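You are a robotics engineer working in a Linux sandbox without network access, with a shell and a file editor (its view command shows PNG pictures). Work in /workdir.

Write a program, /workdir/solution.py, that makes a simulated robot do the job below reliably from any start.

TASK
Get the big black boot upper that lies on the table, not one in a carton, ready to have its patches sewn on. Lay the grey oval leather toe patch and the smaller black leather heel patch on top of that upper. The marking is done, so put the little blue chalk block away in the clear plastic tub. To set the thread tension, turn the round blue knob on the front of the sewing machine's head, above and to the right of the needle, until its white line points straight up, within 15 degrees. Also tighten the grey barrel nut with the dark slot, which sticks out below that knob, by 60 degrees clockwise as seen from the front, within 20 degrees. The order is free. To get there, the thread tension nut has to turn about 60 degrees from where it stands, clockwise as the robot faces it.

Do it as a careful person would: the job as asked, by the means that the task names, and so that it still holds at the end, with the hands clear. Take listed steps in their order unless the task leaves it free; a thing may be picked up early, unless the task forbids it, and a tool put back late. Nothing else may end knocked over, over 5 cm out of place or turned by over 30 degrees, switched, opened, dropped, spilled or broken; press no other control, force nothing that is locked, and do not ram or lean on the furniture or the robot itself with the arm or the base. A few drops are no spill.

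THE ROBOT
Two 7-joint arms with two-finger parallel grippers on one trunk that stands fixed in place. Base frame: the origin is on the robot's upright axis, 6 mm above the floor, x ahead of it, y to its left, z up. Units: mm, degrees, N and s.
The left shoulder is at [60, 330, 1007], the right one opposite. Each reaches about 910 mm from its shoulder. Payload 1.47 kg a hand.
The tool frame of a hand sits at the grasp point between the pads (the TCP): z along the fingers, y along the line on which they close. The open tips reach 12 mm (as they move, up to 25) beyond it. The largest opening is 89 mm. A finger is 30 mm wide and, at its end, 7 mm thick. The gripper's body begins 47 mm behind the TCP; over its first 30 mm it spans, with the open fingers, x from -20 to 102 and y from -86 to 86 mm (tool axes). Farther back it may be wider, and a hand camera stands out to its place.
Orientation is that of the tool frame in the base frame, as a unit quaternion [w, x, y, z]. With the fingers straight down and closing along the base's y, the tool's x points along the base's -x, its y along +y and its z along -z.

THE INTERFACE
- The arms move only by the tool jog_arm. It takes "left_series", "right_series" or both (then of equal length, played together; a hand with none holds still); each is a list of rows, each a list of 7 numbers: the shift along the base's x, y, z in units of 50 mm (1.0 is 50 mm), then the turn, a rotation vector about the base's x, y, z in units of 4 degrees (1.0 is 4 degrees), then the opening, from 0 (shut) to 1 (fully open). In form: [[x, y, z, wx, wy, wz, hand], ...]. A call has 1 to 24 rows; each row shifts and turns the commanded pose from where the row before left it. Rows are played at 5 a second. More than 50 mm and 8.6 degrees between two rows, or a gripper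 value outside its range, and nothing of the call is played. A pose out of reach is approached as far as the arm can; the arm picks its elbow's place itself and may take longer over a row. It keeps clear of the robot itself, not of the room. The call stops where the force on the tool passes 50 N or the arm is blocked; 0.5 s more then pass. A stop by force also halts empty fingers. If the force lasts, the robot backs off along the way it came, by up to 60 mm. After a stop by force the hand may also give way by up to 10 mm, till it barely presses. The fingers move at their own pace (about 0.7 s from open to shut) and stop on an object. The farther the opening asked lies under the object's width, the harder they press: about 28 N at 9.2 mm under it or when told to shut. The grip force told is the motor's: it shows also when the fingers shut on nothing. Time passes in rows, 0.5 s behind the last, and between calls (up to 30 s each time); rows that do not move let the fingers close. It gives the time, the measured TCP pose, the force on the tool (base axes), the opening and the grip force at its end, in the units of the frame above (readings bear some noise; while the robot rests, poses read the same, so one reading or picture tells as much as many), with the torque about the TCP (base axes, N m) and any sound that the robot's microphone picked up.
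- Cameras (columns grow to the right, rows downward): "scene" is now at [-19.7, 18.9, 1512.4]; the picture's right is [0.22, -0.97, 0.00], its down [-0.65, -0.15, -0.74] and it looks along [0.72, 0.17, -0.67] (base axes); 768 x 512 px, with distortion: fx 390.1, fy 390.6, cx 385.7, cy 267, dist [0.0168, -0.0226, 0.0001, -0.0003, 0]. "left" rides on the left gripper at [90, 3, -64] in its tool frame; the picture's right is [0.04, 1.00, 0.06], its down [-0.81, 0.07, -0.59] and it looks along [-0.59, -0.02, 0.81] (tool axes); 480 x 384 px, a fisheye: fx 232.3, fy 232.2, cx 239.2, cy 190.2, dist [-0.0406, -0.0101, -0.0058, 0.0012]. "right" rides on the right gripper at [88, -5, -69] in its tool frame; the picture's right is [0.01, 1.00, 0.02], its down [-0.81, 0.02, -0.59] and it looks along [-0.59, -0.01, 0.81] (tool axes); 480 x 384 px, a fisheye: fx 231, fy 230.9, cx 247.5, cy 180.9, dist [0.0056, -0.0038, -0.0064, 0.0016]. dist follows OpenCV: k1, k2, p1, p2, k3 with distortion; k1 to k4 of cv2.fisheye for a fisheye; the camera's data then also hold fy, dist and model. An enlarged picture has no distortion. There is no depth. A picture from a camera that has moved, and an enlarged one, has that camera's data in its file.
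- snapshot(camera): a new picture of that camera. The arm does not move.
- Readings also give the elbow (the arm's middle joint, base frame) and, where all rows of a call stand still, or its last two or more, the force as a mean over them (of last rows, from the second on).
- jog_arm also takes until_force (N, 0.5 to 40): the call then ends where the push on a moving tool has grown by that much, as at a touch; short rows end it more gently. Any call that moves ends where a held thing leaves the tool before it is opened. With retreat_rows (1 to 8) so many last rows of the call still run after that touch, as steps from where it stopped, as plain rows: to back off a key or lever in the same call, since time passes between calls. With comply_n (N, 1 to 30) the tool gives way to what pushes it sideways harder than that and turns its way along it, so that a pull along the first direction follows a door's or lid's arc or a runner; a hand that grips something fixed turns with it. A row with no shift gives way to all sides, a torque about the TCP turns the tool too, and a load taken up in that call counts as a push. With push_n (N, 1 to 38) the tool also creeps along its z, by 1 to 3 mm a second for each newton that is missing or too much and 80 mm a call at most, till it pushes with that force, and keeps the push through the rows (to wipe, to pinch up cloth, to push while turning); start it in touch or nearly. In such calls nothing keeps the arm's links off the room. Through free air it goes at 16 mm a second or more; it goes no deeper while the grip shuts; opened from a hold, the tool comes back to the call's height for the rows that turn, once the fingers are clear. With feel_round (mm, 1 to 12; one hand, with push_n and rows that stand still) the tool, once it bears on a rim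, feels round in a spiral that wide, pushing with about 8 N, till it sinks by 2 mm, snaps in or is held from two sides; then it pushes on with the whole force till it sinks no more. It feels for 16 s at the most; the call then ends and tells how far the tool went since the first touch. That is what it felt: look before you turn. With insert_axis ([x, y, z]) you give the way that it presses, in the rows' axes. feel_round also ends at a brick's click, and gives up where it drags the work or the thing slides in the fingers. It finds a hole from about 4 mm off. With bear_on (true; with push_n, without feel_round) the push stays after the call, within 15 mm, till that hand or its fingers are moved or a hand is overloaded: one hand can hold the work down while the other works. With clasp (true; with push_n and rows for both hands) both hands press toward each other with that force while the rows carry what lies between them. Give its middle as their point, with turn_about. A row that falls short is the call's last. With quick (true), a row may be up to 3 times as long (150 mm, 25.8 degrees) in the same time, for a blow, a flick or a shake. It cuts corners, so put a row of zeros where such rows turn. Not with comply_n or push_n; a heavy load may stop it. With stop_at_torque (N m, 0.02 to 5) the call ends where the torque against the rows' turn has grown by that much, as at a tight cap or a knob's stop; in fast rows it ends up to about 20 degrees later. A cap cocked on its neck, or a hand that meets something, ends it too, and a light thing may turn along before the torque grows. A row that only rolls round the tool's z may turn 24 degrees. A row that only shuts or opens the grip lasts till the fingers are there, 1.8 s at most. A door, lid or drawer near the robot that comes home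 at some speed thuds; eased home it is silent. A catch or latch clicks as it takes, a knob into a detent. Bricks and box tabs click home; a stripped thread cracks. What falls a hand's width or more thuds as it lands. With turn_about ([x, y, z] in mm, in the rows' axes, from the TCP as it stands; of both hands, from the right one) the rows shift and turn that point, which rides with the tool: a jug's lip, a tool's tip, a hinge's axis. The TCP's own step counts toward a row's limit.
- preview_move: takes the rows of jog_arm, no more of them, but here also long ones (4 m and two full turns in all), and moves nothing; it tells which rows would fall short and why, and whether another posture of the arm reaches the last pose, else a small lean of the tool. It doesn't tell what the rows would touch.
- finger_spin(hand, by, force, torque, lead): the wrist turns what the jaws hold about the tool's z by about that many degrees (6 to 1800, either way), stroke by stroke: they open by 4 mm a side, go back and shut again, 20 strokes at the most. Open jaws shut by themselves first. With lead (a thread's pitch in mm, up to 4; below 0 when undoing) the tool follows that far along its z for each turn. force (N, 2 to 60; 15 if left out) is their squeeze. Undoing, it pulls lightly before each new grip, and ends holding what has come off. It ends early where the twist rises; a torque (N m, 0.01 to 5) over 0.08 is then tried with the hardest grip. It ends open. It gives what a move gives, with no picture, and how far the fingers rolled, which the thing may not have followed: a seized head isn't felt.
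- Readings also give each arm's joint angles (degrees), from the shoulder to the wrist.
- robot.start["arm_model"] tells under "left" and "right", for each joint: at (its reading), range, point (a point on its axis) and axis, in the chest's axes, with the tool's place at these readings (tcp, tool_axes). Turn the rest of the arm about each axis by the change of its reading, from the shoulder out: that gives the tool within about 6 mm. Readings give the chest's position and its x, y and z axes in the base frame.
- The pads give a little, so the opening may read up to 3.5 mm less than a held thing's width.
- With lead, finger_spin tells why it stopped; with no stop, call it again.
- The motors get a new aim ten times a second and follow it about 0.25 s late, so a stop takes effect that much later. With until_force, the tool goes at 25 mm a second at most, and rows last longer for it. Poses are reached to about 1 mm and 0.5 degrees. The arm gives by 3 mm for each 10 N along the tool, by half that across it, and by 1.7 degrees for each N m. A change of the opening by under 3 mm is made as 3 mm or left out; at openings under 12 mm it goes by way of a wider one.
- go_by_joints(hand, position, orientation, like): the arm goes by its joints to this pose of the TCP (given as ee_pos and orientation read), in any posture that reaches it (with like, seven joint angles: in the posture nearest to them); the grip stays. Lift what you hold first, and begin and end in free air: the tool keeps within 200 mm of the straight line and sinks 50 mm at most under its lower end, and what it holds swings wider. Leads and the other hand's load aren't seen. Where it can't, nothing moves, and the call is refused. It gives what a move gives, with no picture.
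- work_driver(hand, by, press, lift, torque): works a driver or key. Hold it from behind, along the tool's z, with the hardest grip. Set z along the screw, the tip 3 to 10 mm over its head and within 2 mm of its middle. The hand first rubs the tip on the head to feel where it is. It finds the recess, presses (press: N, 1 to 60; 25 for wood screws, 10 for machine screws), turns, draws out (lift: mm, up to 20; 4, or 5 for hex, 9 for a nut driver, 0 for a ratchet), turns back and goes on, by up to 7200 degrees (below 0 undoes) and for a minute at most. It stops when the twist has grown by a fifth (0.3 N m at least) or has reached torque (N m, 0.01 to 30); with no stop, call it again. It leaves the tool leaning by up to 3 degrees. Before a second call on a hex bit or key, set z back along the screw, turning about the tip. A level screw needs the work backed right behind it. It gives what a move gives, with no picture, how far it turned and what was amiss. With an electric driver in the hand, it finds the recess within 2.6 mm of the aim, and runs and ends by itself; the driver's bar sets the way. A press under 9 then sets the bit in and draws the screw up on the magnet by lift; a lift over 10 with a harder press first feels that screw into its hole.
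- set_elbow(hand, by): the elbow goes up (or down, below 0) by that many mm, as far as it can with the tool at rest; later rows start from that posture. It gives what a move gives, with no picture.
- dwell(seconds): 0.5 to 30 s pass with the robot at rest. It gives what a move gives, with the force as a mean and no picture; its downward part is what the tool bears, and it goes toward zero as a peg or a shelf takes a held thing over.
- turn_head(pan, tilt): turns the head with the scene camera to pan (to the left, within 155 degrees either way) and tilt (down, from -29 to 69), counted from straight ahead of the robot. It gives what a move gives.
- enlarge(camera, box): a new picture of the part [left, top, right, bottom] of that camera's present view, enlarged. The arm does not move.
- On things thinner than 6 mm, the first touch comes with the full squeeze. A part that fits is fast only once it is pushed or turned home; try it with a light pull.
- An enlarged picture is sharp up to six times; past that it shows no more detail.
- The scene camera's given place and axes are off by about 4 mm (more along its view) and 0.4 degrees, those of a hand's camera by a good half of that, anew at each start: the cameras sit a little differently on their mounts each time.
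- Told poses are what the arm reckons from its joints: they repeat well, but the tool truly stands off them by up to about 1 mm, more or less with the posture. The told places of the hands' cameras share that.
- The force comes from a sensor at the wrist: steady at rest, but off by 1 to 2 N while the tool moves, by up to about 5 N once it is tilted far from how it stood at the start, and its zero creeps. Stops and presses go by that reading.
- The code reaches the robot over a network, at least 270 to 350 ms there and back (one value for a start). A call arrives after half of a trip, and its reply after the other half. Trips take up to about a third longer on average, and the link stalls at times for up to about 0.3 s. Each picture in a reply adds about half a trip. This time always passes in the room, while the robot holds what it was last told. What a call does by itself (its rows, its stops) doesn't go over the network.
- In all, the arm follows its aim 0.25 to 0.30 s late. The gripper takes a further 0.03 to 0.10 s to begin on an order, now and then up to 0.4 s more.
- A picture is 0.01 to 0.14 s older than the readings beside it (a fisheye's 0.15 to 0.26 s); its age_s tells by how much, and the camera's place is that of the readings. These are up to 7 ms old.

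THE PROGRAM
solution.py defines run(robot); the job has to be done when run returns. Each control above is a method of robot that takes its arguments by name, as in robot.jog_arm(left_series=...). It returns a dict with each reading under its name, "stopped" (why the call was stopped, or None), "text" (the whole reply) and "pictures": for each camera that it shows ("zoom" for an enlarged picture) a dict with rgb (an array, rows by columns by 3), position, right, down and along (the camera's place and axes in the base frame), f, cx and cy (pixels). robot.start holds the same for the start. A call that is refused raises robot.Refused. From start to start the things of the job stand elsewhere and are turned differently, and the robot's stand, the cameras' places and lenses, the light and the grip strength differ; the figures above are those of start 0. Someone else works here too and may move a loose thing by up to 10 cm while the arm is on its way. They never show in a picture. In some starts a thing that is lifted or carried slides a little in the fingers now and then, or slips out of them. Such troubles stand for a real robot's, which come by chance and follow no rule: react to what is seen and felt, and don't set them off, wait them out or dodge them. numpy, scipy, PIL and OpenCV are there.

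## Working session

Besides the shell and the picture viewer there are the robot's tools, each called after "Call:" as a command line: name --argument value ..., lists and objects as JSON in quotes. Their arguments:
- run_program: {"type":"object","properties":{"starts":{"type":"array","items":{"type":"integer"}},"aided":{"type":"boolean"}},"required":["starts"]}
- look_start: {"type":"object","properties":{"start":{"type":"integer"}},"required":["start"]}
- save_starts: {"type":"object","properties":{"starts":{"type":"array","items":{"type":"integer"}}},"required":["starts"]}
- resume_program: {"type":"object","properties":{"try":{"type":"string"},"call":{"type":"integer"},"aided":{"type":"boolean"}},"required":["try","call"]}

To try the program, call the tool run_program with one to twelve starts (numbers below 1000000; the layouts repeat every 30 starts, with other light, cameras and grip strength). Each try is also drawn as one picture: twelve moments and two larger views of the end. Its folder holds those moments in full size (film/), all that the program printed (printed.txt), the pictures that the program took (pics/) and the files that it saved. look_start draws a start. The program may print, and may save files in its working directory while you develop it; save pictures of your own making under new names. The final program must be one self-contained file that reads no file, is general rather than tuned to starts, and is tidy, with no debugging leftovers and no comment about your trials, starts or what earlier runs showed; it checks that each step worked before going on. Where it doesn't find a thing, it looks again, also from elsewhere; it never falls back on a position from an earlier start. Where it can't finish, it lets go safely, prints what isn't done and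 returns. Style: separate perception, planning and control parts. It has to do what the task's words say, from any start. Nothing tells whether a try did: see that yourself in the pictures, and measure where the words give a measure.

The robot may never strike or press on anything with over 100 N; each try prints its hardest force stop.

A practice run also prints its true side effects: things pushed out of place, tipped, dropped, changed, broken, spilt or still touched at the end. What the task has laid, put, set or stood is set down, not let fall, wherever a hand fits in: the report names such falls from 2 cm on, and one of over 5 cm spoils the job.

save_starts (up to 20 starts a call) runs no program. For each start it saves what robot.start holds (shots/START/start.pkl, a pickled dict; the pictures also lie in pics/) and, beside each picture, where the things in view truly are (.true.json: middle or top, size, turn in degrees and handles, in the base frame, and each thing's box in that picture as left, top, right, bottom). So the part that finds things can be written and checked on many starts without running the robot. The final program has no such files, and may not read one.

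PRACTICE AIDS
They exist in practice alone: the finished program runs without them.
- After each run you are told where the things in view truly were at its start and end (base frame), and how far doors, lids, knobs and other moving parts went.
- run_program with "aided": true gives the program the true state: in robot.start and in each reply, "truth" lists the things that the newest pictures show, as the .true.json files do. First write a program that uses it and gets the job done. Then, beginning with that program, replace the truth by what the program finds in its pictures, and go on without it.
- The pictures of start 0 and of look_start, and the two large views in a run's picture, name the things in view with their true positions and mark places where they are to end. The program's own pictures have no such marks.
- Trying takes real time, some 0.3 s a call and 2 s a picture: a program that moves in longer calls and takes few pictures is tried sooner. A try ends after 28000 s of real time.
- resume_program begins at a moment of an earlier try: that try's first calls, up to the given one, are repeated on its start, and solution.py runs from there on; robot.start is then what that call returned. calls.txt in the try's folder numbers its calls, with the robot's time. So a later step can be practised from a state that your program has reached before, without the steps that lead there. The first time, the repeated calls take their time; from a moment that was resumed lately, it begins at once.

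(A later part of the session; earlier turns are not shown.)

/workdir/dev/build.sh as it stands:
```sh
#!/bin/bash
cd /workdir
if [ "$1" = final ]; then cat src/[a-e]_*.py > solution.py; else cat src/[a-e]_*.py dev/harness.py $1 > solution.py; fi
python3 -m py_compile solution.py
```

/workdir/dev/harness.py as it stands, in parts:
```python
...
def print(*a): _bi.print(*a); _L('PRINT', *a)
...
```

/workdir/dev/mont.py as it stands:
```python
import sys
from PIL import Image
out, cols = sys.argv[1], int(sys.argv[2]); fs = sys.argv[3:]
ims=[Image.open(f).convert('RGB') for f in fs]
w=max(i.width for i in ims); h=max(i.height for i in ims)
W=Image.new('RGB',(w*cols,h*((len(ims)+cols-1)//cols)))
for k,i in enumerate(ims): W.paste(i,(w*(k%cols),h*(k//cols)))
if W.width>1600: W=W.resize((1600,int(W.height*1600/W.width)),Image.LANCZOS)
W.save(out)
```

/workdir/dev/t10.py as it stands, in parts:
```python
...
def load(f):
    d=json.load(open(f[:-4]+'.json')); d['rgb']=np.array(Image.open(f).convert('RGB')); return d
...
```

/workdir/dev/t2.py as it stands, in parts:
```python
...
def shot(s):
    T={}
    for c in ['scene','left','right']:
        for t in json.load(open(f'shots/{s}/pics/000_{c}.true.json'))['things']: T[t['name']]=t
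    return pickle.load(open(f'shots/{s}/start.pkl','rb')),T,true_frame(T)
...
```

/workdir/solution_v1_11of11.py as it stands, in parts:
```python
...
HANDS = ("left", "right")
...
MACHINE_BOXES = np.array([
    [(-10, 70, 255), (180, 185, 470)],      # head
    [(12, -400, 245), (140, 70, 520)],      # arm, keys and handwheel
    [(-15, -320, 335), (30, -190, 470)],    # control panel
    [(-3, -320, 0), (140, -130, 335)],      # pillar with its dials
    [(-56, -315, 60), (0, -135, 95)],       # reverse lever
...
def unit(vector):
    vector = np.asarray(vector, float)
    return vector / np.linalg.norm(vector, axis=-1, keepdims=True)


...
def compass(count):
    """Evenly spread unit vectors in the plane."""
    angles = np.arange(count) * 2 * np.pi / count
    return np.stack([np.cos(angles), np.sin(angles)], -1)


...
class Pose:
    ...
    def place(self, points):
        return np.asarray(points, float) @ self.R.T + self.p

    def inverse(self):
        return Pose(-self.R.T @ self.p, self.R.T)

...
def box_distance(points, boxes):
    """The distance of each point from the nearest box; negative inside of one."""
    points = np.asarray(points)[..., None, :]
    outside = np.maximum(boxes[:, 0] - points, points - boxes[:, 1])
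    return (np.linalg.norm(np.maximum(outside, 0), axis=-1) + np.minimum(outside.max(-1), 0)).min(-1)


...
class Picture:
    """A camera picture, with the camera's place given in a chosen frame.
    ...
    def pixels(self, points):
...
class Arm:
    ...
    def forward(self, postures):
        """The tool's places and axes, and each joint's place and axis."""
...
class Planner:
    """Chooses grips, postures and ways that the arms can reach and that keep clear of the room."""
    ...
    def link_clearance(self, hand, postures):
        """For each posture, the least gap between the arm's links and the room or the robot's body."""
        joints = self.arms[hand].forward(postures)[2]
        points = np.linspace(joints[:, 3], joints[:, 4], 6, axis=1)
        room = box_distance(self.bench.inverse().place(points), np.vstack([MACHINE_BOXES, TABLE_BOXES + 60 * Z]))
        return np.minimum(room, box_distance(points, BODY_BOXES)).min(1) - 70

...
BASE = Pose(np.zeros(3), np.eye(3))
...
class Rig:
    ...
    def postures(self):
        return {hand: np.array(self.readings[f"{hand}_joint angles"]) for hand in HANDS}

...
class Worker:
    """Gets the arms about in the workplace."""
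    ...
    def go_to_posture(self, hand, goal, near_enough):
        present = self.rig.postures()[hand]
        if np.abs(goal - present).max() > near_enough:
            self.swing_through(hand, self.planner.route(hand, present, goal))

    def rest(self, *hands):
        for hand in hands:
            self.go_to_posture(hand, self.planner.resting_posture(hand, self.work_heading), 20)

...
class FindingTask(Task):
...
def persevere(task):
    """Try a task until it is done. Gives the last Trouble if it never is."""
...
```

Call:
run_program --starts '[22]'

```text
start 22: the program ran to its end; ended at 126 s after 68 calls; force stops 0; side effects: none; picture: runs/037_start22/film.png
truly, at the start (base frame, mm): grey toe patch middle [251.0, -677.0, 762.0], its own corners [[199.0, -691.0, 762.0], [253.0, -731.0, 762.0], [294.0, -656.0, 762.0], [258.0, -629.0, 762.0]], 100% lying open; boot upper at the machine middle [634.0, -426.0, 779.0], its own corners [[496.0, -232.0, 706.0], [328.0, -419.0, 720.0], [782.0, -639.0, 765.0], [826.0, -403.0, 761.0]], 93% lying open; black heel patch middle [350.0, -564.0, 762.0], its own corners [[299.0, -577.0, 762.0], [344.0, -616.0, 762.0], [395.0, -546.0, 762.0], [363.0, -517.0, 762.0]], 100% lying open; blue chalk holder middle [771.0, -274.0, 776.0], turned 172.0 degrees; clear tub middle [901.0, -323.0, 801.0], turned -53.0 degrees; blue pre-tension knob middle [471.0, -567.0, 1129.0], turned to -70.0 degrees (shut -90.0, open 90.0); thread tension nut middle [503.0, -533.0, 1057.0], turned to 0.0 degrees (shut -90.0, open 90.0)
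truly, at the end (base frame, mm): grey toe patch middle [251.0, -677.0, 762.0], its own corners [[199.0, -691.0, 762.0], [253.0, -731.0, 762.0], [294.0, -656.0, 762.0], [258.0, -629.0, 762.0]], 100% lying open; boot upper at the machine middle [634.0, -426.0, 779.0], its own corners [[496.0, -232.0, 706.0], [328.0, -419.0, 720.0], [782.0, -639.0, 765.0], [826.0, -403.0, 761.0]], 93% lying open; black heel patch middle [350.0, -564.0, 762.0], its own corners [[299.0, -577.0, 762.0], [344.0, -616.0, 762.0], [395.0, -546.0, 762.0], [363.0, -517.0, 762.0]], 100% lying open; blue chalk holder middle [771.0, -274.0, 776.0], turned 172.0 degrees; clear tub middle [901.0, -323.0, 801.0], turned -53.0 degrees; blue pre-tension knob middle [471.0, -567.0, 1129.0], turned to -70.0 degrees (shut -90.0, open 90.0); thread tension nut middle [503.0, -533.0, 1057.0], turned to 0.0 degrees (shut -90.0, open 90.0); thread take-up middle [540.0, -513.0, 1173.0], slid to -0.0 (shut 0.0, open 45.0); half-stitch key middle [532.0, -537.0, 1033.0], slid to -0.0 (shut 0.0, open 2.0); large stitch key middle [531.0, -537.0, 1013.0], slid to -0.0 (shut 0.0, open 2.0); needle bar middle [576.0, -527.0, 1008.0], slid to -0.0 (shut 0.0, open 28.0); presser bar middle [591.0, -518.0, 987.0], slid to -0.0 (shut 0.0, open 12.0); roller foot middle [591.0, -510.0, 957.0], turned to -0.0 degrees (shut 0.0, open 360.0); hook cover middle [565.0, -557.0, 926.0], turned to -0.0 degrees (shut 0.0, open 120.0); counter reset key middle [329.0, -736.0, 1121.0], slid to -0.0 (shut 0.0, open 2.0); boot buckle middle [609.0, -355.0, 812.0], turned -97.0 degrees
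truly, parts that move: blue pre-tension knob turns from -90 (shut) to 90 (open) degrees: -70 at the start, -70 to -70 on the way, -70 at the end; thread tension nut turns from -90 (shut) to 90 (open) degrees: 0 at the start, 0 to 0 on the way, 0 at the end; counter reset key slides from 0 (shut) to 2 (open) mm: -0 at the start, -0 to -0 on the way, -0 at the end; thread take-up slides from 0 (shut) to 45 (open) mm: -0 at the start, -0 to -0 on the way, -0 at the end; back-tack key slides from 0 (shut) to 2 (open) mm: -0 at the start, -0 to -0 on the way, -0 at the end; power switch turns from -12 (shut) to 12 (open) degrees: 12 at the start, 12 to 12 on the way, 12 at the end; handwheel turns from 0 (shut) to 360 (open) degrees: 0 at the start, 0 to 0 on the way, 0 at the end; half-stitch key slides from 0 (shut) to 2 (open) mm: -0 at the start, -0 to -0 on the way, -0 at the end
```

```bash
cd /workdir && cut -c1-260 runs/037_start22/log.txt | sed -n 10,75p
```

```text
9 snapshot {'camera': 'scene'}
  > find_bench Pose([ 483.6 -579.7  762.1] z[0. 0. 1.] x[ 0.75 -0.66  0.  ]) (0.2s) 
10 enlarge {'camera': 'scene', 'box': [470, 158, 655, 304]}
  > find_bench Pose([ 484.4 -581.4  760.2] z[0. 0. 1.] x[ 0.75 -0.66  0.  ]) (0.2s) 
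  > attempt None (0.4s) 
SPOT (80, 500)
  > plan_overview Plan(right q[ 24.  39.   0.  52. -36.  74.  71.] Pose([-80. 500. 330.] z[ 0.62  0.   -0.79] x[0.79 0.   0.62]) .. Pose([-80. 500. 330.] z[ 0.62  0.   -0.79] x[0.79 0.   0.62])) (0.1s) 
  > route [[-106.9    1.    16.8   66.6  -28.3  110.5   33.5], [-37.5  -0.4  13.6  49.6 -26.8  91.2  57. ], [ 25.2  14.9  10.9  35.6 -31.1  70.7  37.2], [ 24.4  39.2   0.   52.3 -35.7  74.2  71.4]] (0.1s) 
11 t=22 go_ r [-301.2 -486.8  525.2] F [-0.5, 0.5, 0.6] w 88.8 q [-100    1   10   66  -28  110   33]  
12 t=26 go_ r [-14.5 -61.5 701.6] F [1.9, 0.7, 0.9] w 88.8 q [-59   0  36  48 -27  92  57]  
13 t=28 go_ r [-230.   433.3  750.9] F [0.7, 1.1, 0.5] w 88.8 q [ 24  14  12  36 -32  71  38]  
14 t=30 go_ r [-79.9 498.1 330. ] F [1.4, -0.2, 0.7] w 88.8 q [ 24  39   0  53 -36  74  72]  
15 t=32 jog r [-80.5 502.2 331.2] F [1.3, 0.4, 0.4] w 88.8 q [ 24  40   0  51 -36  75  71]  
16 t=34 jog r [-80.  499.2 328.5] F [1.1, 0.1, -0.1] w 88.8 q [ 24  39   0  53 -36  74  71]  
17 snapshot {'camera': 'right'}
SPOT (230, 560)
  ! plan_overview TROUBLE no arm can reach it safely
SPOT (0, 380)
  > plan_overview Plan(right q[ 26.   5.   0. 100. -39.  64.  82.] Pose([-160.  380.  330.] z[ 0.62  0.   -0.79] x[0.79 0.   0.62]) .. Pose([-160.  380.  330.] z[ 0.62  0.   -0.79] x[0.79 0.   0.62])) (0.0s) 
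  > route [[ 26.1   5.2   0.  100.2 -39.2  64.2  81.9]] (0.0s) 
18 t=36 go_ r [-160.6  379.6  330.2] F [1.0, 0.3, 0.9] w 88.8 q [ 25   5   1 100 -39  64  82]  
19 t=38 jog r [-159.8  380.   330.1] F [1.3, 0.5, 0.5] w 88.8 q [ 25   5   1 100 -39  64  82]  
20 snapshot {'camera': 'right'}
SPOT (-40, 560)
  > plan_overview Plan(left q[ 27.  27.   0.  77.  13.  40. -22.] Pose([-200.  560.  330.] z[ 0.62  0.   -0.79] x[0.79 0.   0.62]) .. Pose([-200.  560.  330.] z[ 0.62  0.   -0.79] x[0.79 0.   0.62])) (0.1s) 
  > route [[ 10.2 -12.4   2.1 108.2 -18.7  81.4  23.9], [-12.5 -16.7   5.2  87.2 -27.9  96.2  16.2], [-39.8 -14.   -1.3  79.3 -27.8 113.6  10.8], [-64.9  -7.3   0.6  97.8 -26.1 117.6  12.3], [-118.1   30.     0.    65.     0.   110.   -60. ]] (0.1s) 
21 t=40 go_ r [-172.9  207.5  357.7] F [0.4, 0.6, 0.3] w 88.8 q [ 10 -12   2 108 -19  82  24]  
22 t=43 go_ r [-103.3   31.1  536.8] F [0.7, 0.6, 0.5] w 88.8 q [-12 -17   5  87 -28  96  16]  
23 t=44 go_ r [-157.4 -210.6  538.5] F [0.6, 0.9, 1.3] w 88.8 q [-39 -14  -2  80 -28 114  11]  
24 t=47 go_ r [-243.4 -314.2  391.8] F [-0.7, 1.3, 1.0] w 88.8 q [-61  -7  -2  98 -26 118  13]  
25 t=49 go_ r [-368.4 -583.2  265.6] F [-0.5, -0.4, -0.4] w 88.8 q [-116   30   -4   65    1  110  -61]  
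  > route [[ 27.3  26.8   0.   76.6  13.5  40.3 -21.6]] (0.0s) 
26 t=51 go_ l [-642.3  975.1  265.1] F [0.3, -0.2, -0.1] w 88.8 q [-24  28  -1  71   7  75 -41]  
27 t=53 go_ l [-200.3  560.1  329.8] F [0.1, 0.2, 0.1] w 88.8 q [ 26  27   1  76  12  41 -21]  
28 t=55 jog l [-199.4  560.   330. ] F [-0.3, 0.2, 0.1] w 88.8 q [ 26  27   1  77  13  40 -21]  
29 snapshot {'camera': 'left'}
SPOT (-20, 400)
  > plan_overview Plan(left q[42. 27.  0. 77. -0. 38.  0.] Pose([-180.  400.  330.] z[ 0.62  0.   -0.79] x[0.79 0.   0.62]) .. Pose([-180.  400.  330.] z[ 0.62  0.   -0.79] x[0.79 0.   0.62])) (0.0s) 
  > route [[41.7 26.7  0.  77.2 -0.2 38.1  0.3]] (0.0s) 
30 t=57 go_ l [-180.   399.9  329.7] F [-0.3, 0.2, 0.2] w 88.8 q [43 27 -2 77  1 38  0]  
31 t=58 jog l [-180.1  399.9  330.6] F [0.1, 0.4, 0.1] w 88.8 q [43 26 -2 78  1 38  0]  
32 snapshot {'camera': 'left'}
SPOT (-20, 250)
  > plan_overview Plan(left q[ 55.  31.   0.  70. -12.  42.  20.] Pose([-180.  250.  330.] z[ 0.62  0.   -0.79] x[0.79 0.   0.62]) .. Pose([-180.  250.  330.] z[ 0.62  0.   -0.79] x[0.79 0.   0.62])) (0.0s) 
  > route [[ 54.8  31.3   0.   69.8 -12.2  42.4  19.7]] (0.0s) 
33 t=61 go_ l [-180.3  251.5  330.4] F [0.2, 0.2, 0.0] w 88.8 q [ 55  31   0  70 -12  42  20]  
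34 t=63 jog l [-179.5  248.3  329. ] F [0.3, 0.2, -0.2] w 88.8 q [ 55  32   0  69 -12  43  20]  
35 t=64 jog l [-180.4  250.2  330. ] F [0.2, 0.1, -0.1] w 88.8 q [ 55  31   0  70 -12  42  20]  
36 snapshot {'camera': 'left'}
SPOT (60, 520)
  > plan_overview Plan(right q[ 27.  44.   0.  44. -36.  78.  72.] Pose([-100.  520.  330.] z[ 0.62  0.   -0.79] x[0.79 0.   0.62]) .. Pose([-100.  520.  330.] z[ 0.62  0.   -0.79] x[0.79 0.   0.62])) (0.1s) 
  > route [[-76.9  30.    0.   65.    0.  110.  -60. ]] (0.0s) 
37 t=68 go_ l [-546.5  927.9  264.1] F [0.4, -0.4, 0.1] w 88.8 q [-10  31  -1  68  -6  76 -20]  
38 t=71 go_ l [-1160.2   846.9   265.8] F [0.1, 0.1, -0.3] w 88.8 q [-76  30  -2  65   1 110 -60]  
  > route [[-140.6   21.6  -15.8   38.7   10.5   97.    38.3], [-12.7   6.5   8.1  35.5 -22.  124.5 -30.5], [ 27.   43.8   0.   44.4 -35.8  78.3  71.7]] (0.1s) 
39 t=75 go_ r [-647.3 -649.6  544.3] F [0.3, 0.5, 1.2] w 88.8 q [-136   22  -25   38   15   98   37]  
40 t=77 go_ r [-117.9 -413.9  583.4] F [0.8, 1.2, 0.8] w 88.8 q [-76  14  -4  38  -6 111   4]  
41 t=80 go_ r [-126.8   53.4  627.4] F [0.7, 0.0, 0.0] w 88.8 q [-23   6  22  36 -25 124 -29]  
42 t=82 go_ r [-26.1 270.  503. ] F [0.9, 0.2, -0.1] w 88.8 q [  2  25  11  40 -30 102  21]  
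43 t=84 go_ r [-98.6 519.  330.7] F [1.2, 0.2, 0.6] w 88.8 q [ 27  44   1  45 -37  78  72]  
44 t=86 jog r [-101.4  520.8  329.7] F [1.3, 0.0, 0.6] w 88.8 q [ 27  44   1  43 -36  79  72]  
45 snapshot {'camera': 'right'}
SPOT (-80, -160)
  > plan_overview Plan(right q[ -87.  -44.    0.  137. -150.  -61.  126.] Pose([-240. -160.  330.] z[ 0.62  0.   -0.79] x[0.79 0.   0.62]) .. Pose([-240. -160.  330.] z[ 0.62  0.   -0.79] x[0.79 0.   0.62])) (0.1s) 
  > route [[ 24.3  17.8  -3.4  46.  -48.9  57.8  86.2], [ -86.8  -43.8    0.   137.1 -150.1  -61.4  126. ]] (0.0s) 
46 t=89 go_ r [-85.5 418.6 719.6] F [1.9, 1.3, 0.7] w 88.8 q [ 27  19  -8  45 -47  58  85]  
```

```bash
cd /workdir && cat > solution.py <<'EOF'
def run(robot):
    print('\n'.join(l for l in robot.start['text'].split('\n') if not l.startswith('truth'))[:1500])
EOF
```

```text
(no output)
```

Call:
resume_program --try "035_start22" --call 90

```text
start 22: the program ran to its end; ended at 163 s after 0 calls; force stops 0; side effects: none; picture: runs/038_start22/film.png
truly, at the start (base frame, mm): grey toe patch middle [251.0, -677.0, 762.0], its own corners [[199.0, -691.0, 762.0], [253.0, -731.0, 762.0], [294.0, -656.0, 762.0], [258.0, -629.0, 762.0]], 100% lying open; boot upper at the machine middle [634.0, -426.0, 779.0], its own corners [[496.0, -232.0, 706.0], [328.0, -419.0, 720.0], [782.0, -639.0, 765.0], [826.0, -403.0, 761.0]], 93% lying open; black heel patch middle [350.0, -564.0, 762.0], its own corners [[299.0, -577.0, 762.0], [344.0, -616.0, 762.0], [395.0, -546.0, 762.0], [363.0, -517.0, 762.0]], 100% lying open; blue chalk holder middle [771.0, -274.0, 776.0], turned 172.0 degrees; clear tub middle [901.0, -323.0, 801.0], turned -53.0 degrees; blue pre-tension knob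 middle [471.0, -567.0, 1129.0], turned to -70.0 degrees (shut -90.0, open 90.0); thread tension nut middle [503.0, -533.0, 1057.0], turned to 0.0 degrees (shut -90.0, open 90.0)
truly, at the end (base frame, mm): grey toe patch middle [251.0, -677.0, 762.0], its own corners [[199.0, -691.0, 762.0], [253.0, -731.0, 762.0], [294.0, -656.0, 762.0], [258.0, -629.0, 762.0]], 100% lying open; boot upper at the machine middle [634.0, -426.0, 779.0], its own corners [[496.0, -232.0, 706.0], [328.0, -419.0, 720.0], [782.0, -639.0, 765.0], [826.0, -403.0, 761.0]], 93% lying open; black heel patch middle [350.0, -564.0, 762.0], its own corners [[299.0, -577.0, 762.0], [344.0, -616.0, 762.0], [395.0, -546.0, 762.0], [363.0, -517.0, 762.0]], 100% lying open; blue chalk holder middle [812.0, -327.0, 770.0], turned -66.0 degrees; clear tub middle [901.0, -323.0, 801.0], turned -53.0 degrees; blue pre-tension knob middle [471.0, -567.0, 1129.0], turned to -0.5 degrees (shut -90.0, open 90.0); thread tension nut middle [503.0, -533.0, 1057.0], turned to 58.8 degrees (shut -90.0, open 90.0); boot buckle middle [700.0, -373.0, 822.0], turned -113.0 degrees; boot buckle middle [609.0, -355.0, 812.0], turned -97.0 degrees; roller foot middle [591.0, -510.0, 957.0], turned to -0.0 degrees (shut 0.0, open 360.0); presser bar middle [591.0, -518.0, 987.0], slid to -0.0 (shut 0.0, open 12.0); foot lifter lever middle [671.0, -531.0, 1071.0], turned to 0.0 degrees (shut 0.0, open 60.0); needle bar middle [576.0, -527.0, 1008.0], slid to -0.0 (shut 0.0, open 28.0); hook cover middle [565.0, -557.0, 926.0], turned to -0.0 degrees (shut 0.0, open 120.0); large stitch key middle [531.0, -537.0, 1013.0], slid to -0.0 (shut 0.0, open 2.0); half-stitch key middle [532.0, -537.0, 1033.0], slid to -0.0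 (shut 0.0, open 2.0)
truly, parts that move: blue pre-tension knob turns from -90 (shut) to 90 (open) degrees: -70 at the start, -70 to -0.5 on the way, -0.5 at the end; thread tension nut turns from -90 (shut) to 90 (open) degrees: 0 at the start, 0 to 58.8 on the way, 58.8 at the end; counter reset key slides from 0 (shut) to 2 (open) mm: -0 at the start, -0 to -0 on the way, -0 at the end; thread take-up slides from 0 (shut) to 45 (open) mm: -0 at the start, -0 to -0 on the way, -0 at the end; back-tack key slides from 0 (shut) to 2 (open) mm: -0 at the start, -0 to -0 on the way, -0 at the end; power switch turns from -12 (shut) to 12 (open) degrees: 12 at the start, 12 to 12 on the way, 12 at the end; handwheel turns from 0 (shut) to 360 (open) degrees: 0 at the start, 0 to 0 on the way, 0 at the end; stitch length dial turns from -60 (shut) to 60 (open) degrees: 0 at the start, 0 to 0 on the way, 0 at the end
clock: 162.7
left_ee_pos: [174.8, 822.0, 1025.6]
left_orientation: [0.201, 0.966, 0.143, -0.081]
left_ft_force: [-0.2, 0.0, -0.6]
left_wrist_torque: [-0.04, -0.02, 0.01]
left_grip_width: 88.8
left_grip_force: 0.0
left_joint angles: [-75.5, 30.2, -2.1, 64.7, 0.7, 110.2, -60.6]
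left_elbow: [106.9, 517.0, 1234.0]
right_ee_pos: [794.0, -331.0, 896.7]
right_orientation: [-0.02, 0.972, 0.216, 0.087]
right_ft_force: [-0.3, 0.5, -0.2]
right_wrist_torque: [-0.04, -0.04, -0.01]
right_grip_width: 88.8
right_grip_force: 0.1
right_joint angles: [-1.9, 54.4, 0.9, 49.5, 4.3, 67.0, -27.8]
right_elbow: [328.7, -337.8, 1135.1]
the right forearm leant on something, up to 15 N
chest position: [-0.1, 0.6, 1007.0]
chest axes: [[1.0, 0.0, 0.0002], [0.0, 1.0, -0.0005], [-0.0002, 0.0005, 1.0]]
head pan, tilt: [-28.1, 42.1]
```

Call:
resume_program --try "035_start22" --call 128

```text
start 22: the program ran to its end; ended at 233 s after 0 calls; force stops 0; side effects: none; picture: runs/039_start22/film.png
truly, at the start (base frame, mm): grey toe patch middle [251.0, -677.0, 762.0], its own corners [[199.0, -691.0, 762.0], [253.0, -731.0, 762.0], [294.0, -656.0, 762.0], [258.0, -629.0, 762.0]], 100% lying open; boot upper at the machine middle [634.0, -426.0, 779.0], its own corners [[496.0, -232.0, 706.0], [328.0, -419.0, 720.0], [782.0, -639.0, 765.0], [826.0, -403.0, 761.0]], 93% lying open; black heel patch middle [350.0, -564.0, 762.0], its own corners [[299.0, -577.0, 762.0], [344.0, -616.0, 762.0], [395.0, -546.0, 762.0], [363.0, -517.0, 762.0]], 100% lying open; blue chalk holder middle [771.0, -274.0, 776.0], turned 172.0 degrees; clear tub middle [901.0, -323.0, 801.0], turned -53.0 degrees; blue pre-tension knob middle [471.0, -567.0, 1129.0], turned to -70.0 degrees (shut -90.0, open 90.0); thread tension nut middle [503.0, -533.0, 1057.0], turned to 0.0 degrees (shut -90.0, open 90.0)
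truly, at the end (base frame, mm): grey toe patch middle [251.0, -677.0, 762.0], its own corners [[199.0, -691.0, 762.0], [253.0, -731.0, 762.0], [294.0, -656.0, 762.0], [258.0, -629.0, 762.0]], 100% lying open; boot upper at the machine middle [634.0, -426.0, 779.0], its own corners [[496.0, -232.0, 706.0], [328.0, -419.0, 720.0], [782.0, -639.0, 765.0], [826.0, -403.0, 761.0]], 93% lying open; black heel patch middle [350.0, -564.0, 762.0], its own corners [[299.0, -577.0, 762.0], [344.0, -616.0, 762.0], [395.0, -546.0, 762.0], [363.0, -517.0, 762.0]], 100% lying open; blue chalk holder middle [810.0, -327.0, 770.0], turned -66.0 degrees; clear tub middle [901.0, -323.0, 801.0], turned -53.0 degrees; blue pre-tension knob middle [471.0, -567.0, 1129.0], turned to -0.5 degrees (shut -90.0, open 90.0); thread tension nut middle [503.0, -533.0, 1057.0], turned to 58.8 degrees (shut -90.0, open 90.0); boot buckle middle [700.0, -373.0, 822.0], turned -113.0 degrees; boot buckle middle [609.0, -355.0, 812.0], turned -97.0 degrees; roller foot middle [591.0, -510.0, 957.0], turned to -0.0 degrees (shut 0.0, open 360.0); presser bar middle [591.0, -518.0, 987.0], slid to -0.0 (shut 0.0, open 12.0); hook cover middle [565.0, -557.0, 926.0], turned to -0.0 degrees (shut 0.0, open 120.0); large stitch key middle [531.0, -537.0, 1013.0], slid to -0.0 (shut 0.0, open 2.0)
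truly, parts that move: blue pre-tension knob turns from -90 (shut) to 90 (open) degrees: -70 at the start, -70 to -0.5 on the way, -0.5 at the end; thread tension nut turns from -90 (shut) to 90 (open) degrees: 0 at the start, 0 to 58.8 on the way, 58.8 at the end; roller foot turns from 0 (shut) to 360 (open) degrees: -0 at the start, -0 to -0 on the way, -0 at the end; presser bar slides from 0 (shut) to 12 (open) mm: -0 at the start, -0 to -0 on the way, -0 at the end; needle bar slides from 0 (shut) to 28 (open) mm: -0 at the start, -0 to -0 on the way, -0 at the end; hook cover turns from 0 (shut) to 120 (open) degrees: -0 at the start, -0 to -0 on the way, -0 at the end; large stitch key slides from 0 (shut) to 2 (open) mm: -0 at the start, -0 to -0 on the way, -0 at the end
clock: 232.6
left_ee_pos: [175.0, 821.6, 1025.9]
left_orientation: [0.201, 0.966, 0.143, -0.081]
left_ft_force: [-0.1, 0.2, -0.6]
left_wrist_torque: [-0.07, -0.01, 0.02]
left_grip_width: 88.8
left_grip_force: 0.0
left_joint angles: [-75.4, 30.2, -2.1, 64.7, 0.7, 110.2, -60.6]
left_elbow: [106.9, 517.0, 1234.0]
right_ee_pos: [772.3, -337.7, 897.0]
right_orientation: [-0.04, 0.961, 0.214, 0.172]
right_ft_force: [-0.1, -0.3, -0.7]
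right_wrist_torque: [0.05, -0.04, 0.0]
right_grip_width: 88.3
right_grip_force: 0.1
right_joint angles: [12.8, 41.6, -22.5, 77.6, 32.7, 48.8, -46.1]
right_elbow: [288.7, -298.8, 1194.1]
the right forearm leant on something, up to 13 N
chest position: [-0.0, 0.2, 1007.0]
chest axes: [[1.0, -0.0001, 0.0001], [0.0001, 1.0, -0.0001], [-0.0001, 0.0001, 1.0]]
head pan, tilt: [-28.1, 42.1]
stops so far: 1
stopped (right hand): the arm was blocked; the commanded pose is now the measured one
```

```bash
cd /workdir && dev/build.sh final && ls runs/038_start22 runs/038_start22/film; cat > /tmp/t23.py <<'EOF'
import sys; sys.path.insert(0,'dev')
from t2 import *
d,T,F=shot(22); I=F.inverse(); P=Planner(d); P.bench=F
def show(h,x):
    x=np.array(x,float)
    pl,ro,J,A=P.arms[h].forward(x); J=I.place(J[0]); print('q',x,'tcp',I.place(pl[0])); print(J); print(np.round(A[0]@I.R.T*100)); print('link gap',P.link_clearance(h,x[None]),'upper arm',box_distance(np.linspace(J[1],J[3],6),MACHINE_BOXES).round(),'fore',box_distance(np.linspace(J[3],J[4],12),MACHINE_BOXES).round(),'wrist',box_distance(J[4:],MACHINE_BOXES).round())
show('right',[-1.9, 54.4, 0.9, 49.5, 4.3, 67.0, -27.8])
show('right',[12.8, 41.6, -22.5, 77.6, 32.7, 48.8, -46.1])
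for n,t in T.items(): print(n,I.place(t['centre']),t.get('size'))
EOF
python3 /tmp/t23.py
```

```text
runs/038_start22:
calls.txt
film
film.png
printed.txt
solution.py

runs/038_start22/film:
00_0s.png
01_12s.png
02_30s.png
03_41s.png
04_52s.png
05_72s.png
06_87s.png
07_104s.png
08_117s.png
09_131s.png
10_154s.png
11_163s.png
q [ -2.  54.   1.  50.   4.  67. -28.] tcp [ 76. 390. 136.]
[[-477.  -93.  246.]
 [-477.  -93.  246.]
 [-292.   58.  417.]
 [-269.   78.  374.]
 [   0.  303.  367.]
 [   0.  303.  367.]
 [  66.  365.  283.]]
[[  0.   0. 100.]
 [-63.  77.   0.]
 [ 63.  52.  58.]
 [-64.  77.   1.]
 [ 74.  62. -24.]
 [-62.  78.   9.]
 [  7.  16. -98.]]
link gap [15.] upper arm [449. 425. 395. 348. 302. 259.] fore [259. 235. 210. 186. 161. 137. 113.  95.  85.  86.  99. 118.] wrist [118. 118. 180.]
q [ 13.  42. -22.  78.  33.  49. -46.] tcp [ 64. 371. 136.]
[[-477.  -93.  246.]
 [-477.  -93.  246.]
 [-362.   64.  465.]
 [-325.   82.  433.]
 [ -39.  268.  350.]
 [ -39.  268.  350.]
 [  44.  323.  277.]]
[[  0.   0. 100.]
 [-81.  59.   0.]
 [ 39.  54.  75.]
 [-58.  77. -25.]
 [ 78.  44. -44.]
 [-37.  90.  25.]
 [ 14.  32. -94.]]
link gap [18.] upper arm [449. 440. 417. 380. 346. 315.] fore [315. 289. 263. 237. 211. 185. 159. 134. 112.  95.  86.  88.] wrist [ 88.  88. 138.]
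grey toe patch [-104. -228.    1.] None
boot upper at the machine [ 18. 213.  18.] None
black heel patch [-104.  -78.    1.] None
blue chalk holder [ 21. 417.  15.] [30.0, 18.0, 30.0]
clear tub [151. 466.  40.] [98.0, 95.0, 80.0]
blue pre-tension knob [-11.  -1. 368.] None
thread tension nut [-10.  46. 296.] None
```

View /workdir/runs/038_start22/film.png

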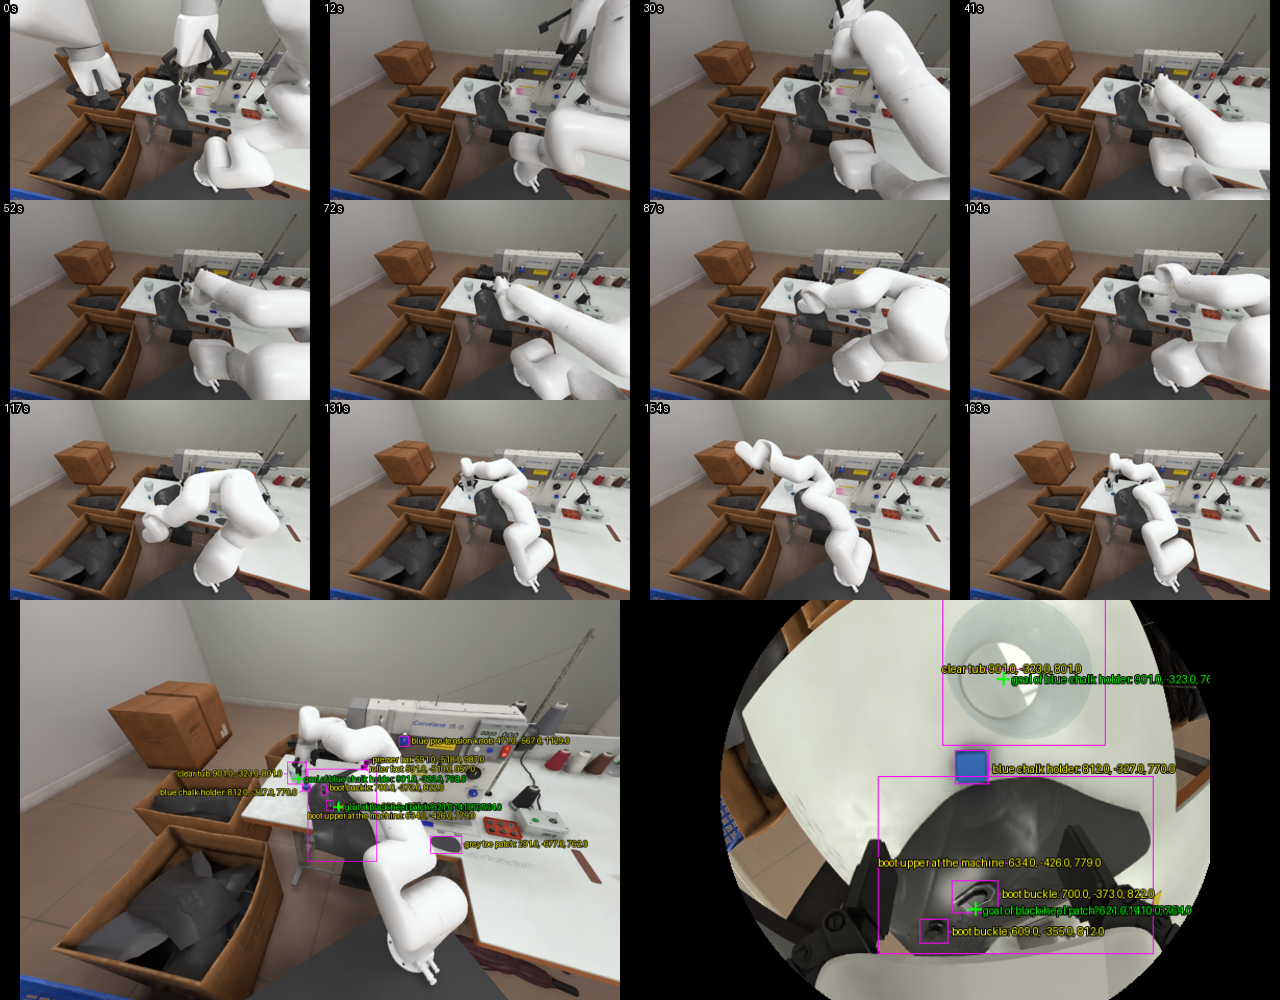

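```bash
cd /workdir && grep -l "leant" runs/*/log.txt; grep -h "leant" runs/*/log.txt | cut -c1-250 | head -30; echo; cat runs/0[23]*/log.txt | grep -E "^[0-9]+ t=" | sed -E 's/.*\] +(\{.*\})? *//' | sed -E 's/[0-9.]+/N/g' | sort | uniq -c | sort -rn | cut -c1-220 | head -30; python3 - <<'EOF'
import pickle,numpy as np
d=pickle.load(open('/workdir/shots/0/start.pkl','rb'))
for h in ('left','right'): print(h,d['arm_model'][h])
print(d.keys())
EOF
```

```text
   5966 
     86 stopped in row N (left hand): the force on the tool changed by as much as was asked; the commanded pose now lies on the row's line, as far along as the tool got
     73 stopped in row N (right hand): the force on the tool changed by as much as was asked; the commanded pose now lies on the row's line, as far along as the tool got
      2 heard: thud | stopped in row N (left hand): the held thing left the tool; the commanded pose is now the measured one
      1 stopped in row N (left hand): the held thing left the tool; the commanded pose is now the measured one
left {'at': [56.36, -18.28, -20.07, 79.71, -6.9, 117.38, -146.2], 'range': [[-175.0, 175.0], [-116.0, 118.0], [-175.0, 175.0], [-3.0, 181.0], [-175.0, 175.0], [-95.0, 178.0], [-175.0, 175.0]], 'point': [[60.0, 330.0, 0.0], [60.0, 330.0, 0.0], [9.1, 406.5, 278.2], [50.0, 377.5, 293.7], [278.1, 234.9, 519.4], [278.1, 234.9, 519.4], [341.0, 192.3, 422.3]], 'axis': [[0.0, 0.0, -1.0], [0.8326, 0.5539, 0.0], [0.1737, -0.2611, -0.9495], [0.6015, 0.7916, -0.1077], [-0.7362, 0.4969, -0.4594], [0.5599, 0.8286, -0.0009], [0.001, 0.0004, 1.0]], 'slides': [False, False, False, False, False, False, False], 'tcp': [340.9, 192.2, 272.5], 'tool_axes': [[-1.0, 0.0042, 0.001], [0.0042, 1.0, -0.0005], [-0.001, -0.0004, -1.0]]}
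right {'at': [40.89, -12.73, 1.23, 74.45, 0.33, 118.25, -137.81], 'range': [[-175.0, 175.0], [-116.0, 118.0], [-175.0, 175.0], [-3.0, 181.0], [-175.0, 175.0], [-95.0, 178.0], [-175.0, 175.0]], 'point': [[60.0, -330.0, 0.0], [60.0, -330.0, 0.0], [11.2, -372.3, 285.8], [49.2, -337.9, 297.4], [245.0, -159.5, 527.9], [245.0, -159.5, 527.9], [301.3, -108.3, 430.9]], 'axis': [[0.0, 0.0, 1.0], [-0.6546, 0.756, 0.0], [-0.1666, -0.1442, 0.9754], [-0.6703, 0.7421, -0.0047], [0.652, 0.592, 0.4737], [-0.6723, 0.7403, 0.0003], [0.0001, 0.0005, -1.0]], 'slides': [False, False, False, False, False, False, False], 'tcp': [301.3, -108.3, 281.1], 'tool_axes': [[-1.0, -0.001, -0.0001], [-0.001, 1.0, 0.0005], [0.0001, 0.0005, -1.0]]}
dict_keys(['stopped', 'text', 'clock', 'left_ee_pos', 'left_orientation', 'left_ft_force', 'left_wrist_torque', 'left_grip_width', 'left_grip_force', 'left_joint angles', 'left_elbow', 'right_ee_pos', 'right_orientation', 'right_ft_force', 'right_wrist_torque', 'right_grip_width', 'right_grip_force', 'right_joint angles', 'right_elbow', 'chest position', 'chest axes', 'head pan, tilt', 'pictures', 'arm_model'])
```

```bash
cd /workdir && ls runs/037_start22/film; python3 dev/mont.py /tmp/m.png 2 runs/037_start22/film/0[3456]*.png
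```

```text
00_0s.png
01_12s.png
02_18s.png
03_32s.png
04_43s.png
05_55s.png
06_68s.png
07_82s.png
08_93s.png
09_104s.png
10_116s.png
11_126s.png
```

View /tmp/m.png

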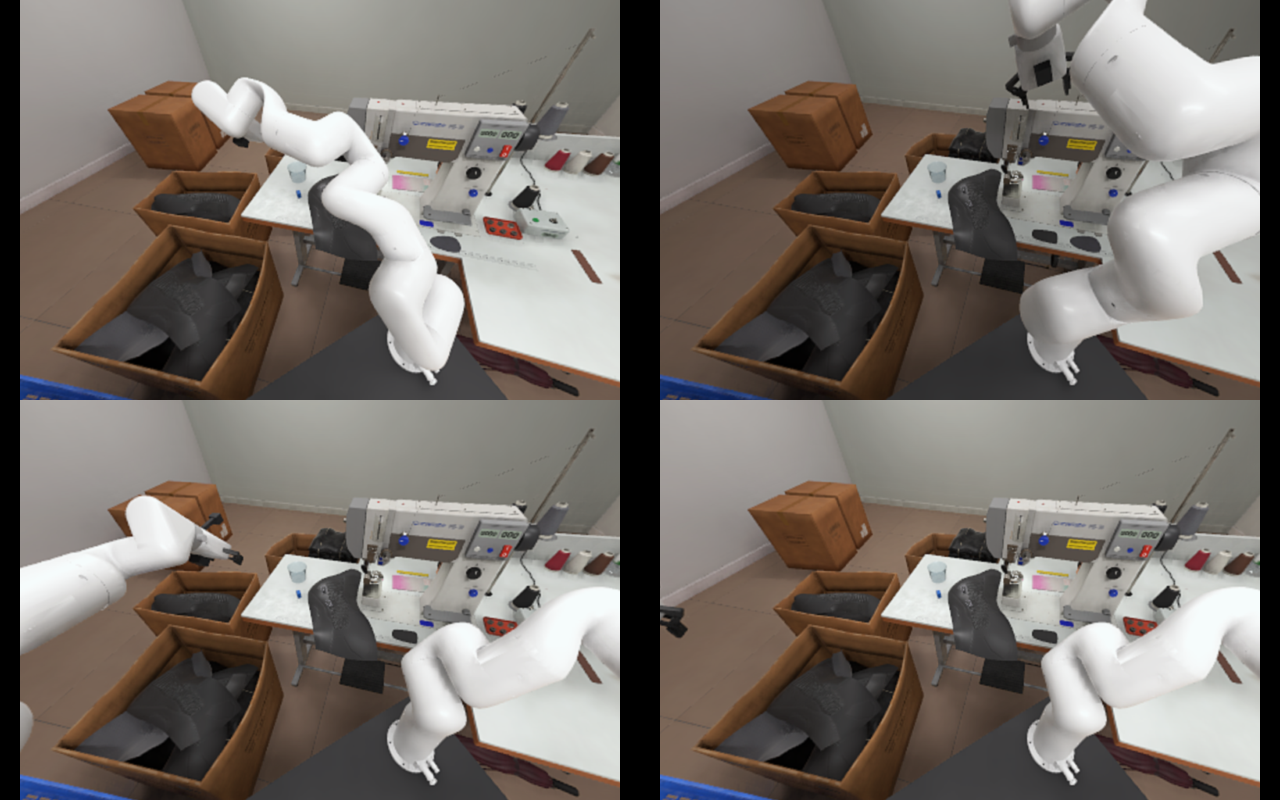

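```bash
cd /workdir && cat > dev/x_arm.py <<'EOF'

def run(robot):
    import pickle
    w = Worker(robot)
    persevere(FindingTask(w))
    out = []
    for hand in HANDS:
        s = 1 if hand == 'left' else -1
        robot.turn_head(pan=s * 75, tilt=25)
        for q in ([-75, 35, 0, 85, 0, 60, 0], [-75, 35, 0, 85, 80, 60, 0], [-75, 35, 0, 85, -80, 60, 0], [-75, 35, 70, 85, 0, 60, 0], [-45, 10, 0, 90, 0, 60, 0], [-110, 10, 0, 90, 0, 60, 0]):
            try: w.go_to_posture(hand, np.array(q, float), 3)
            except Trouble as e: print(e); continue
            r = robot.snapshot(camera='scene')
            out.append((hand, w.rig.postures()[hand], r['pictures']['scene']))
        w.rest(hand)
    pickle.dump((dict(robot.start), out), open('arm.pkl', 'wb'))
EOF
dev/build.sh dev/x_arm.py
```

```text
(no output)
```

Call:
run_program --starts '[0]' --aided true

```text
start 0: the program ran to its end; ended at 103 s after 62 calls; force stops 0; side effects: none; picture: runs/040_start0/film.png
truly, at the start (base frame, mm): grey toe patch middle [575.0, -267.0, 755.0], its own corners [[546.0, -313.0, 755.0], [612.0, -307.0, 755.0], [593.0, -223.0, 755.0], [548.0, -227.0, 755.0]], 100% lying open; boot upper at the machine middle [693.0, 175.0, 772.0], its own corners [[461.0, 227.0, 700.0], [459.0, -24.0, 714.0], [945.0, 115.0, 759.0], [821.0, 320.0, 755.0]], 93% lying open; black heel patch middle [574.0, -117.0, 755.0], its own corners [[544.0, -161.0, 755.0], [604.0, -161.0, 755.0], [595.0, -74.0, 755.0], [552.0, -74.0, 755.0]], 100% lying open; blue chalk holder middle [563.0, 478.0, 769.0], turned 151.0 degrees; clear tub middle [820.0, 437.0, 794.0], turned -152.0 degrees; blue pre-tension knob middle [665.0, -39.0, 1122.0], turned to -70.0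 degrees (shut -90.0, open 90.0); thread tension nut middle [666.0, 8.0, 1051.0], turned to 0.0 degrees (shut -90.0, open 90.0); counter reset key middle [672.0, -260.0, 1114.0], slid to -0.0 (shut 0.0, open 2.0)
truly, at the end (base frame, mm): grey toe patch middle [575.0, -267.0, 755.0], its own corners [[546.0, -313.0, 755.0], [612.0, -307.0, 755.0], [593.0, -223.0, 755.0], [548.0, -227.0, 755.0]], 100% lying open; boot upper at the machine middle [693.0, 175.0, 772.0], its own corners [[461.0, 227.0, 700.0], [459.0, -24.0, 714.0], [945.0, 115.0, 759.0], [821.0, 320.0, 755.0]], 93% lying open; black heel patch middle [574.0, -117.0, 755.0], its own corners [[544.0, -161.0, 755.0], [604.0, -161.0, 755.0], [595.0, -74.0, 755.0], [552.0, -74.0, 755.0]], 100% lying open; blue chalk holder middle [563.0, 478.0, 769.0], turned 151.0 degrees; clear tub middle [820.0, 437.0, 794.0], turned -152.0 degrees; blue pre-tension knob middle [665.0, -39.0, 1122.0], turned to -70.0 degrees (shut -90.0, open 90.0); thread tension nut middle [666.0, 8.0, 1051.0], turned to 0.0 degrees (shut -90.0, open 90.0)
truly, parts that move: blue pre-tension knob turns from -90 (shut) to 90 (open) degrees: -70 at the start, -70 to -70 on the way, -70 at the end; thread tension nut turns from -90 (shut) to 90 (open) degrees: 0 at the start, 0 to 0 on the way, 0 at the end; counter reset key slides from 0 (shut) to 2 (open) mm: -0 at the start, -0 to -0 on the way, -0 at the end; presser bar slides from 0 (shut) to 12 (open) mm: -0 at the start, -0 to -0 on the way, -0 at the end; roller foot turns from 0 (shut) to 360 (open) degrees: -0 at the start, -0 to -0 on the way, -0 at the end; winder spindle turns from 0 (shut) to 360 (open) degrees: 0 at the start, 0 to 0 on the way, 0 at the end; green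 winder key slides from 0 (shut) to 2 (open) mm: -0 at the start, -0 to -0 on the way, -0 at the end; handwheel turns from 0 (shut) to 360 (open) degrees: 0 at the start, 0 to 0 on the way, 0 at the end
```

```bash
cd /workdir && cat > dev/t22.py <<'EOF'
import sys; sys.path.insert(0,'dev')
from t2 import *
d,out=pickle.load(open('runs/040_start0/arm.pkl','rb')); P=Planner(d)
ims=[]
for hand,q,data in out:
    if hand!=sys.argv[1]: continue
    pic=Picture(data,BASE); im=np.uint8(pic.rgb).copy()
    _,_,J,A=P.arms[hand].forward(q); J,A=J[0],A[0]
    px=lambda p: tuple(int(v) for v in np.clip(pic.pixels(p),-3000,3000))
    fore=unit(A[4]*np.sign(A[4]@(J[4]-J[3])))
    if len(sys.argv)<3:
        cv2.line(im,px(J[4]),px(J[4]-342*fore),(255,0,0),1)
        for back in (0,50,100,150,200,250,300,342):
            for s in (-100,-50,50,100): cv2.circle(im,px(J[4]-back*fore+s*(A[5] if back<=150 else A[3])),2,(0,160,0) if s>0 else (0,0,255),-1)
        for j in J: cv2.circle(im,px(j),3,(255,0,255),-1)
    else:
        for *c,r in P.arms[hand].link_spheres(q[None])[0]:
            c=np.array(c); v=unit(c-pic.eye); a=unit(np.cross(v,Z)); b=np.cross(v,a)
            cv2.polylines(im,[np.int32(np.clip(pic.pixels(c+r*compass(24)@np.array([a,b])),-3000,3000))],True,(255,0,0),1)
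    cv2.putText(im,str(q),(5,20),0,0.6,(255,255,0),2); ims.append(im)
cv2.imwrite('/tmp/m.png',np.vstack([np.hstack(ims[i:i+2]) for i in (0,2,4)])[...,::-1])
EOF
python3 dev/t22.py right
```

```text
(no output)
```

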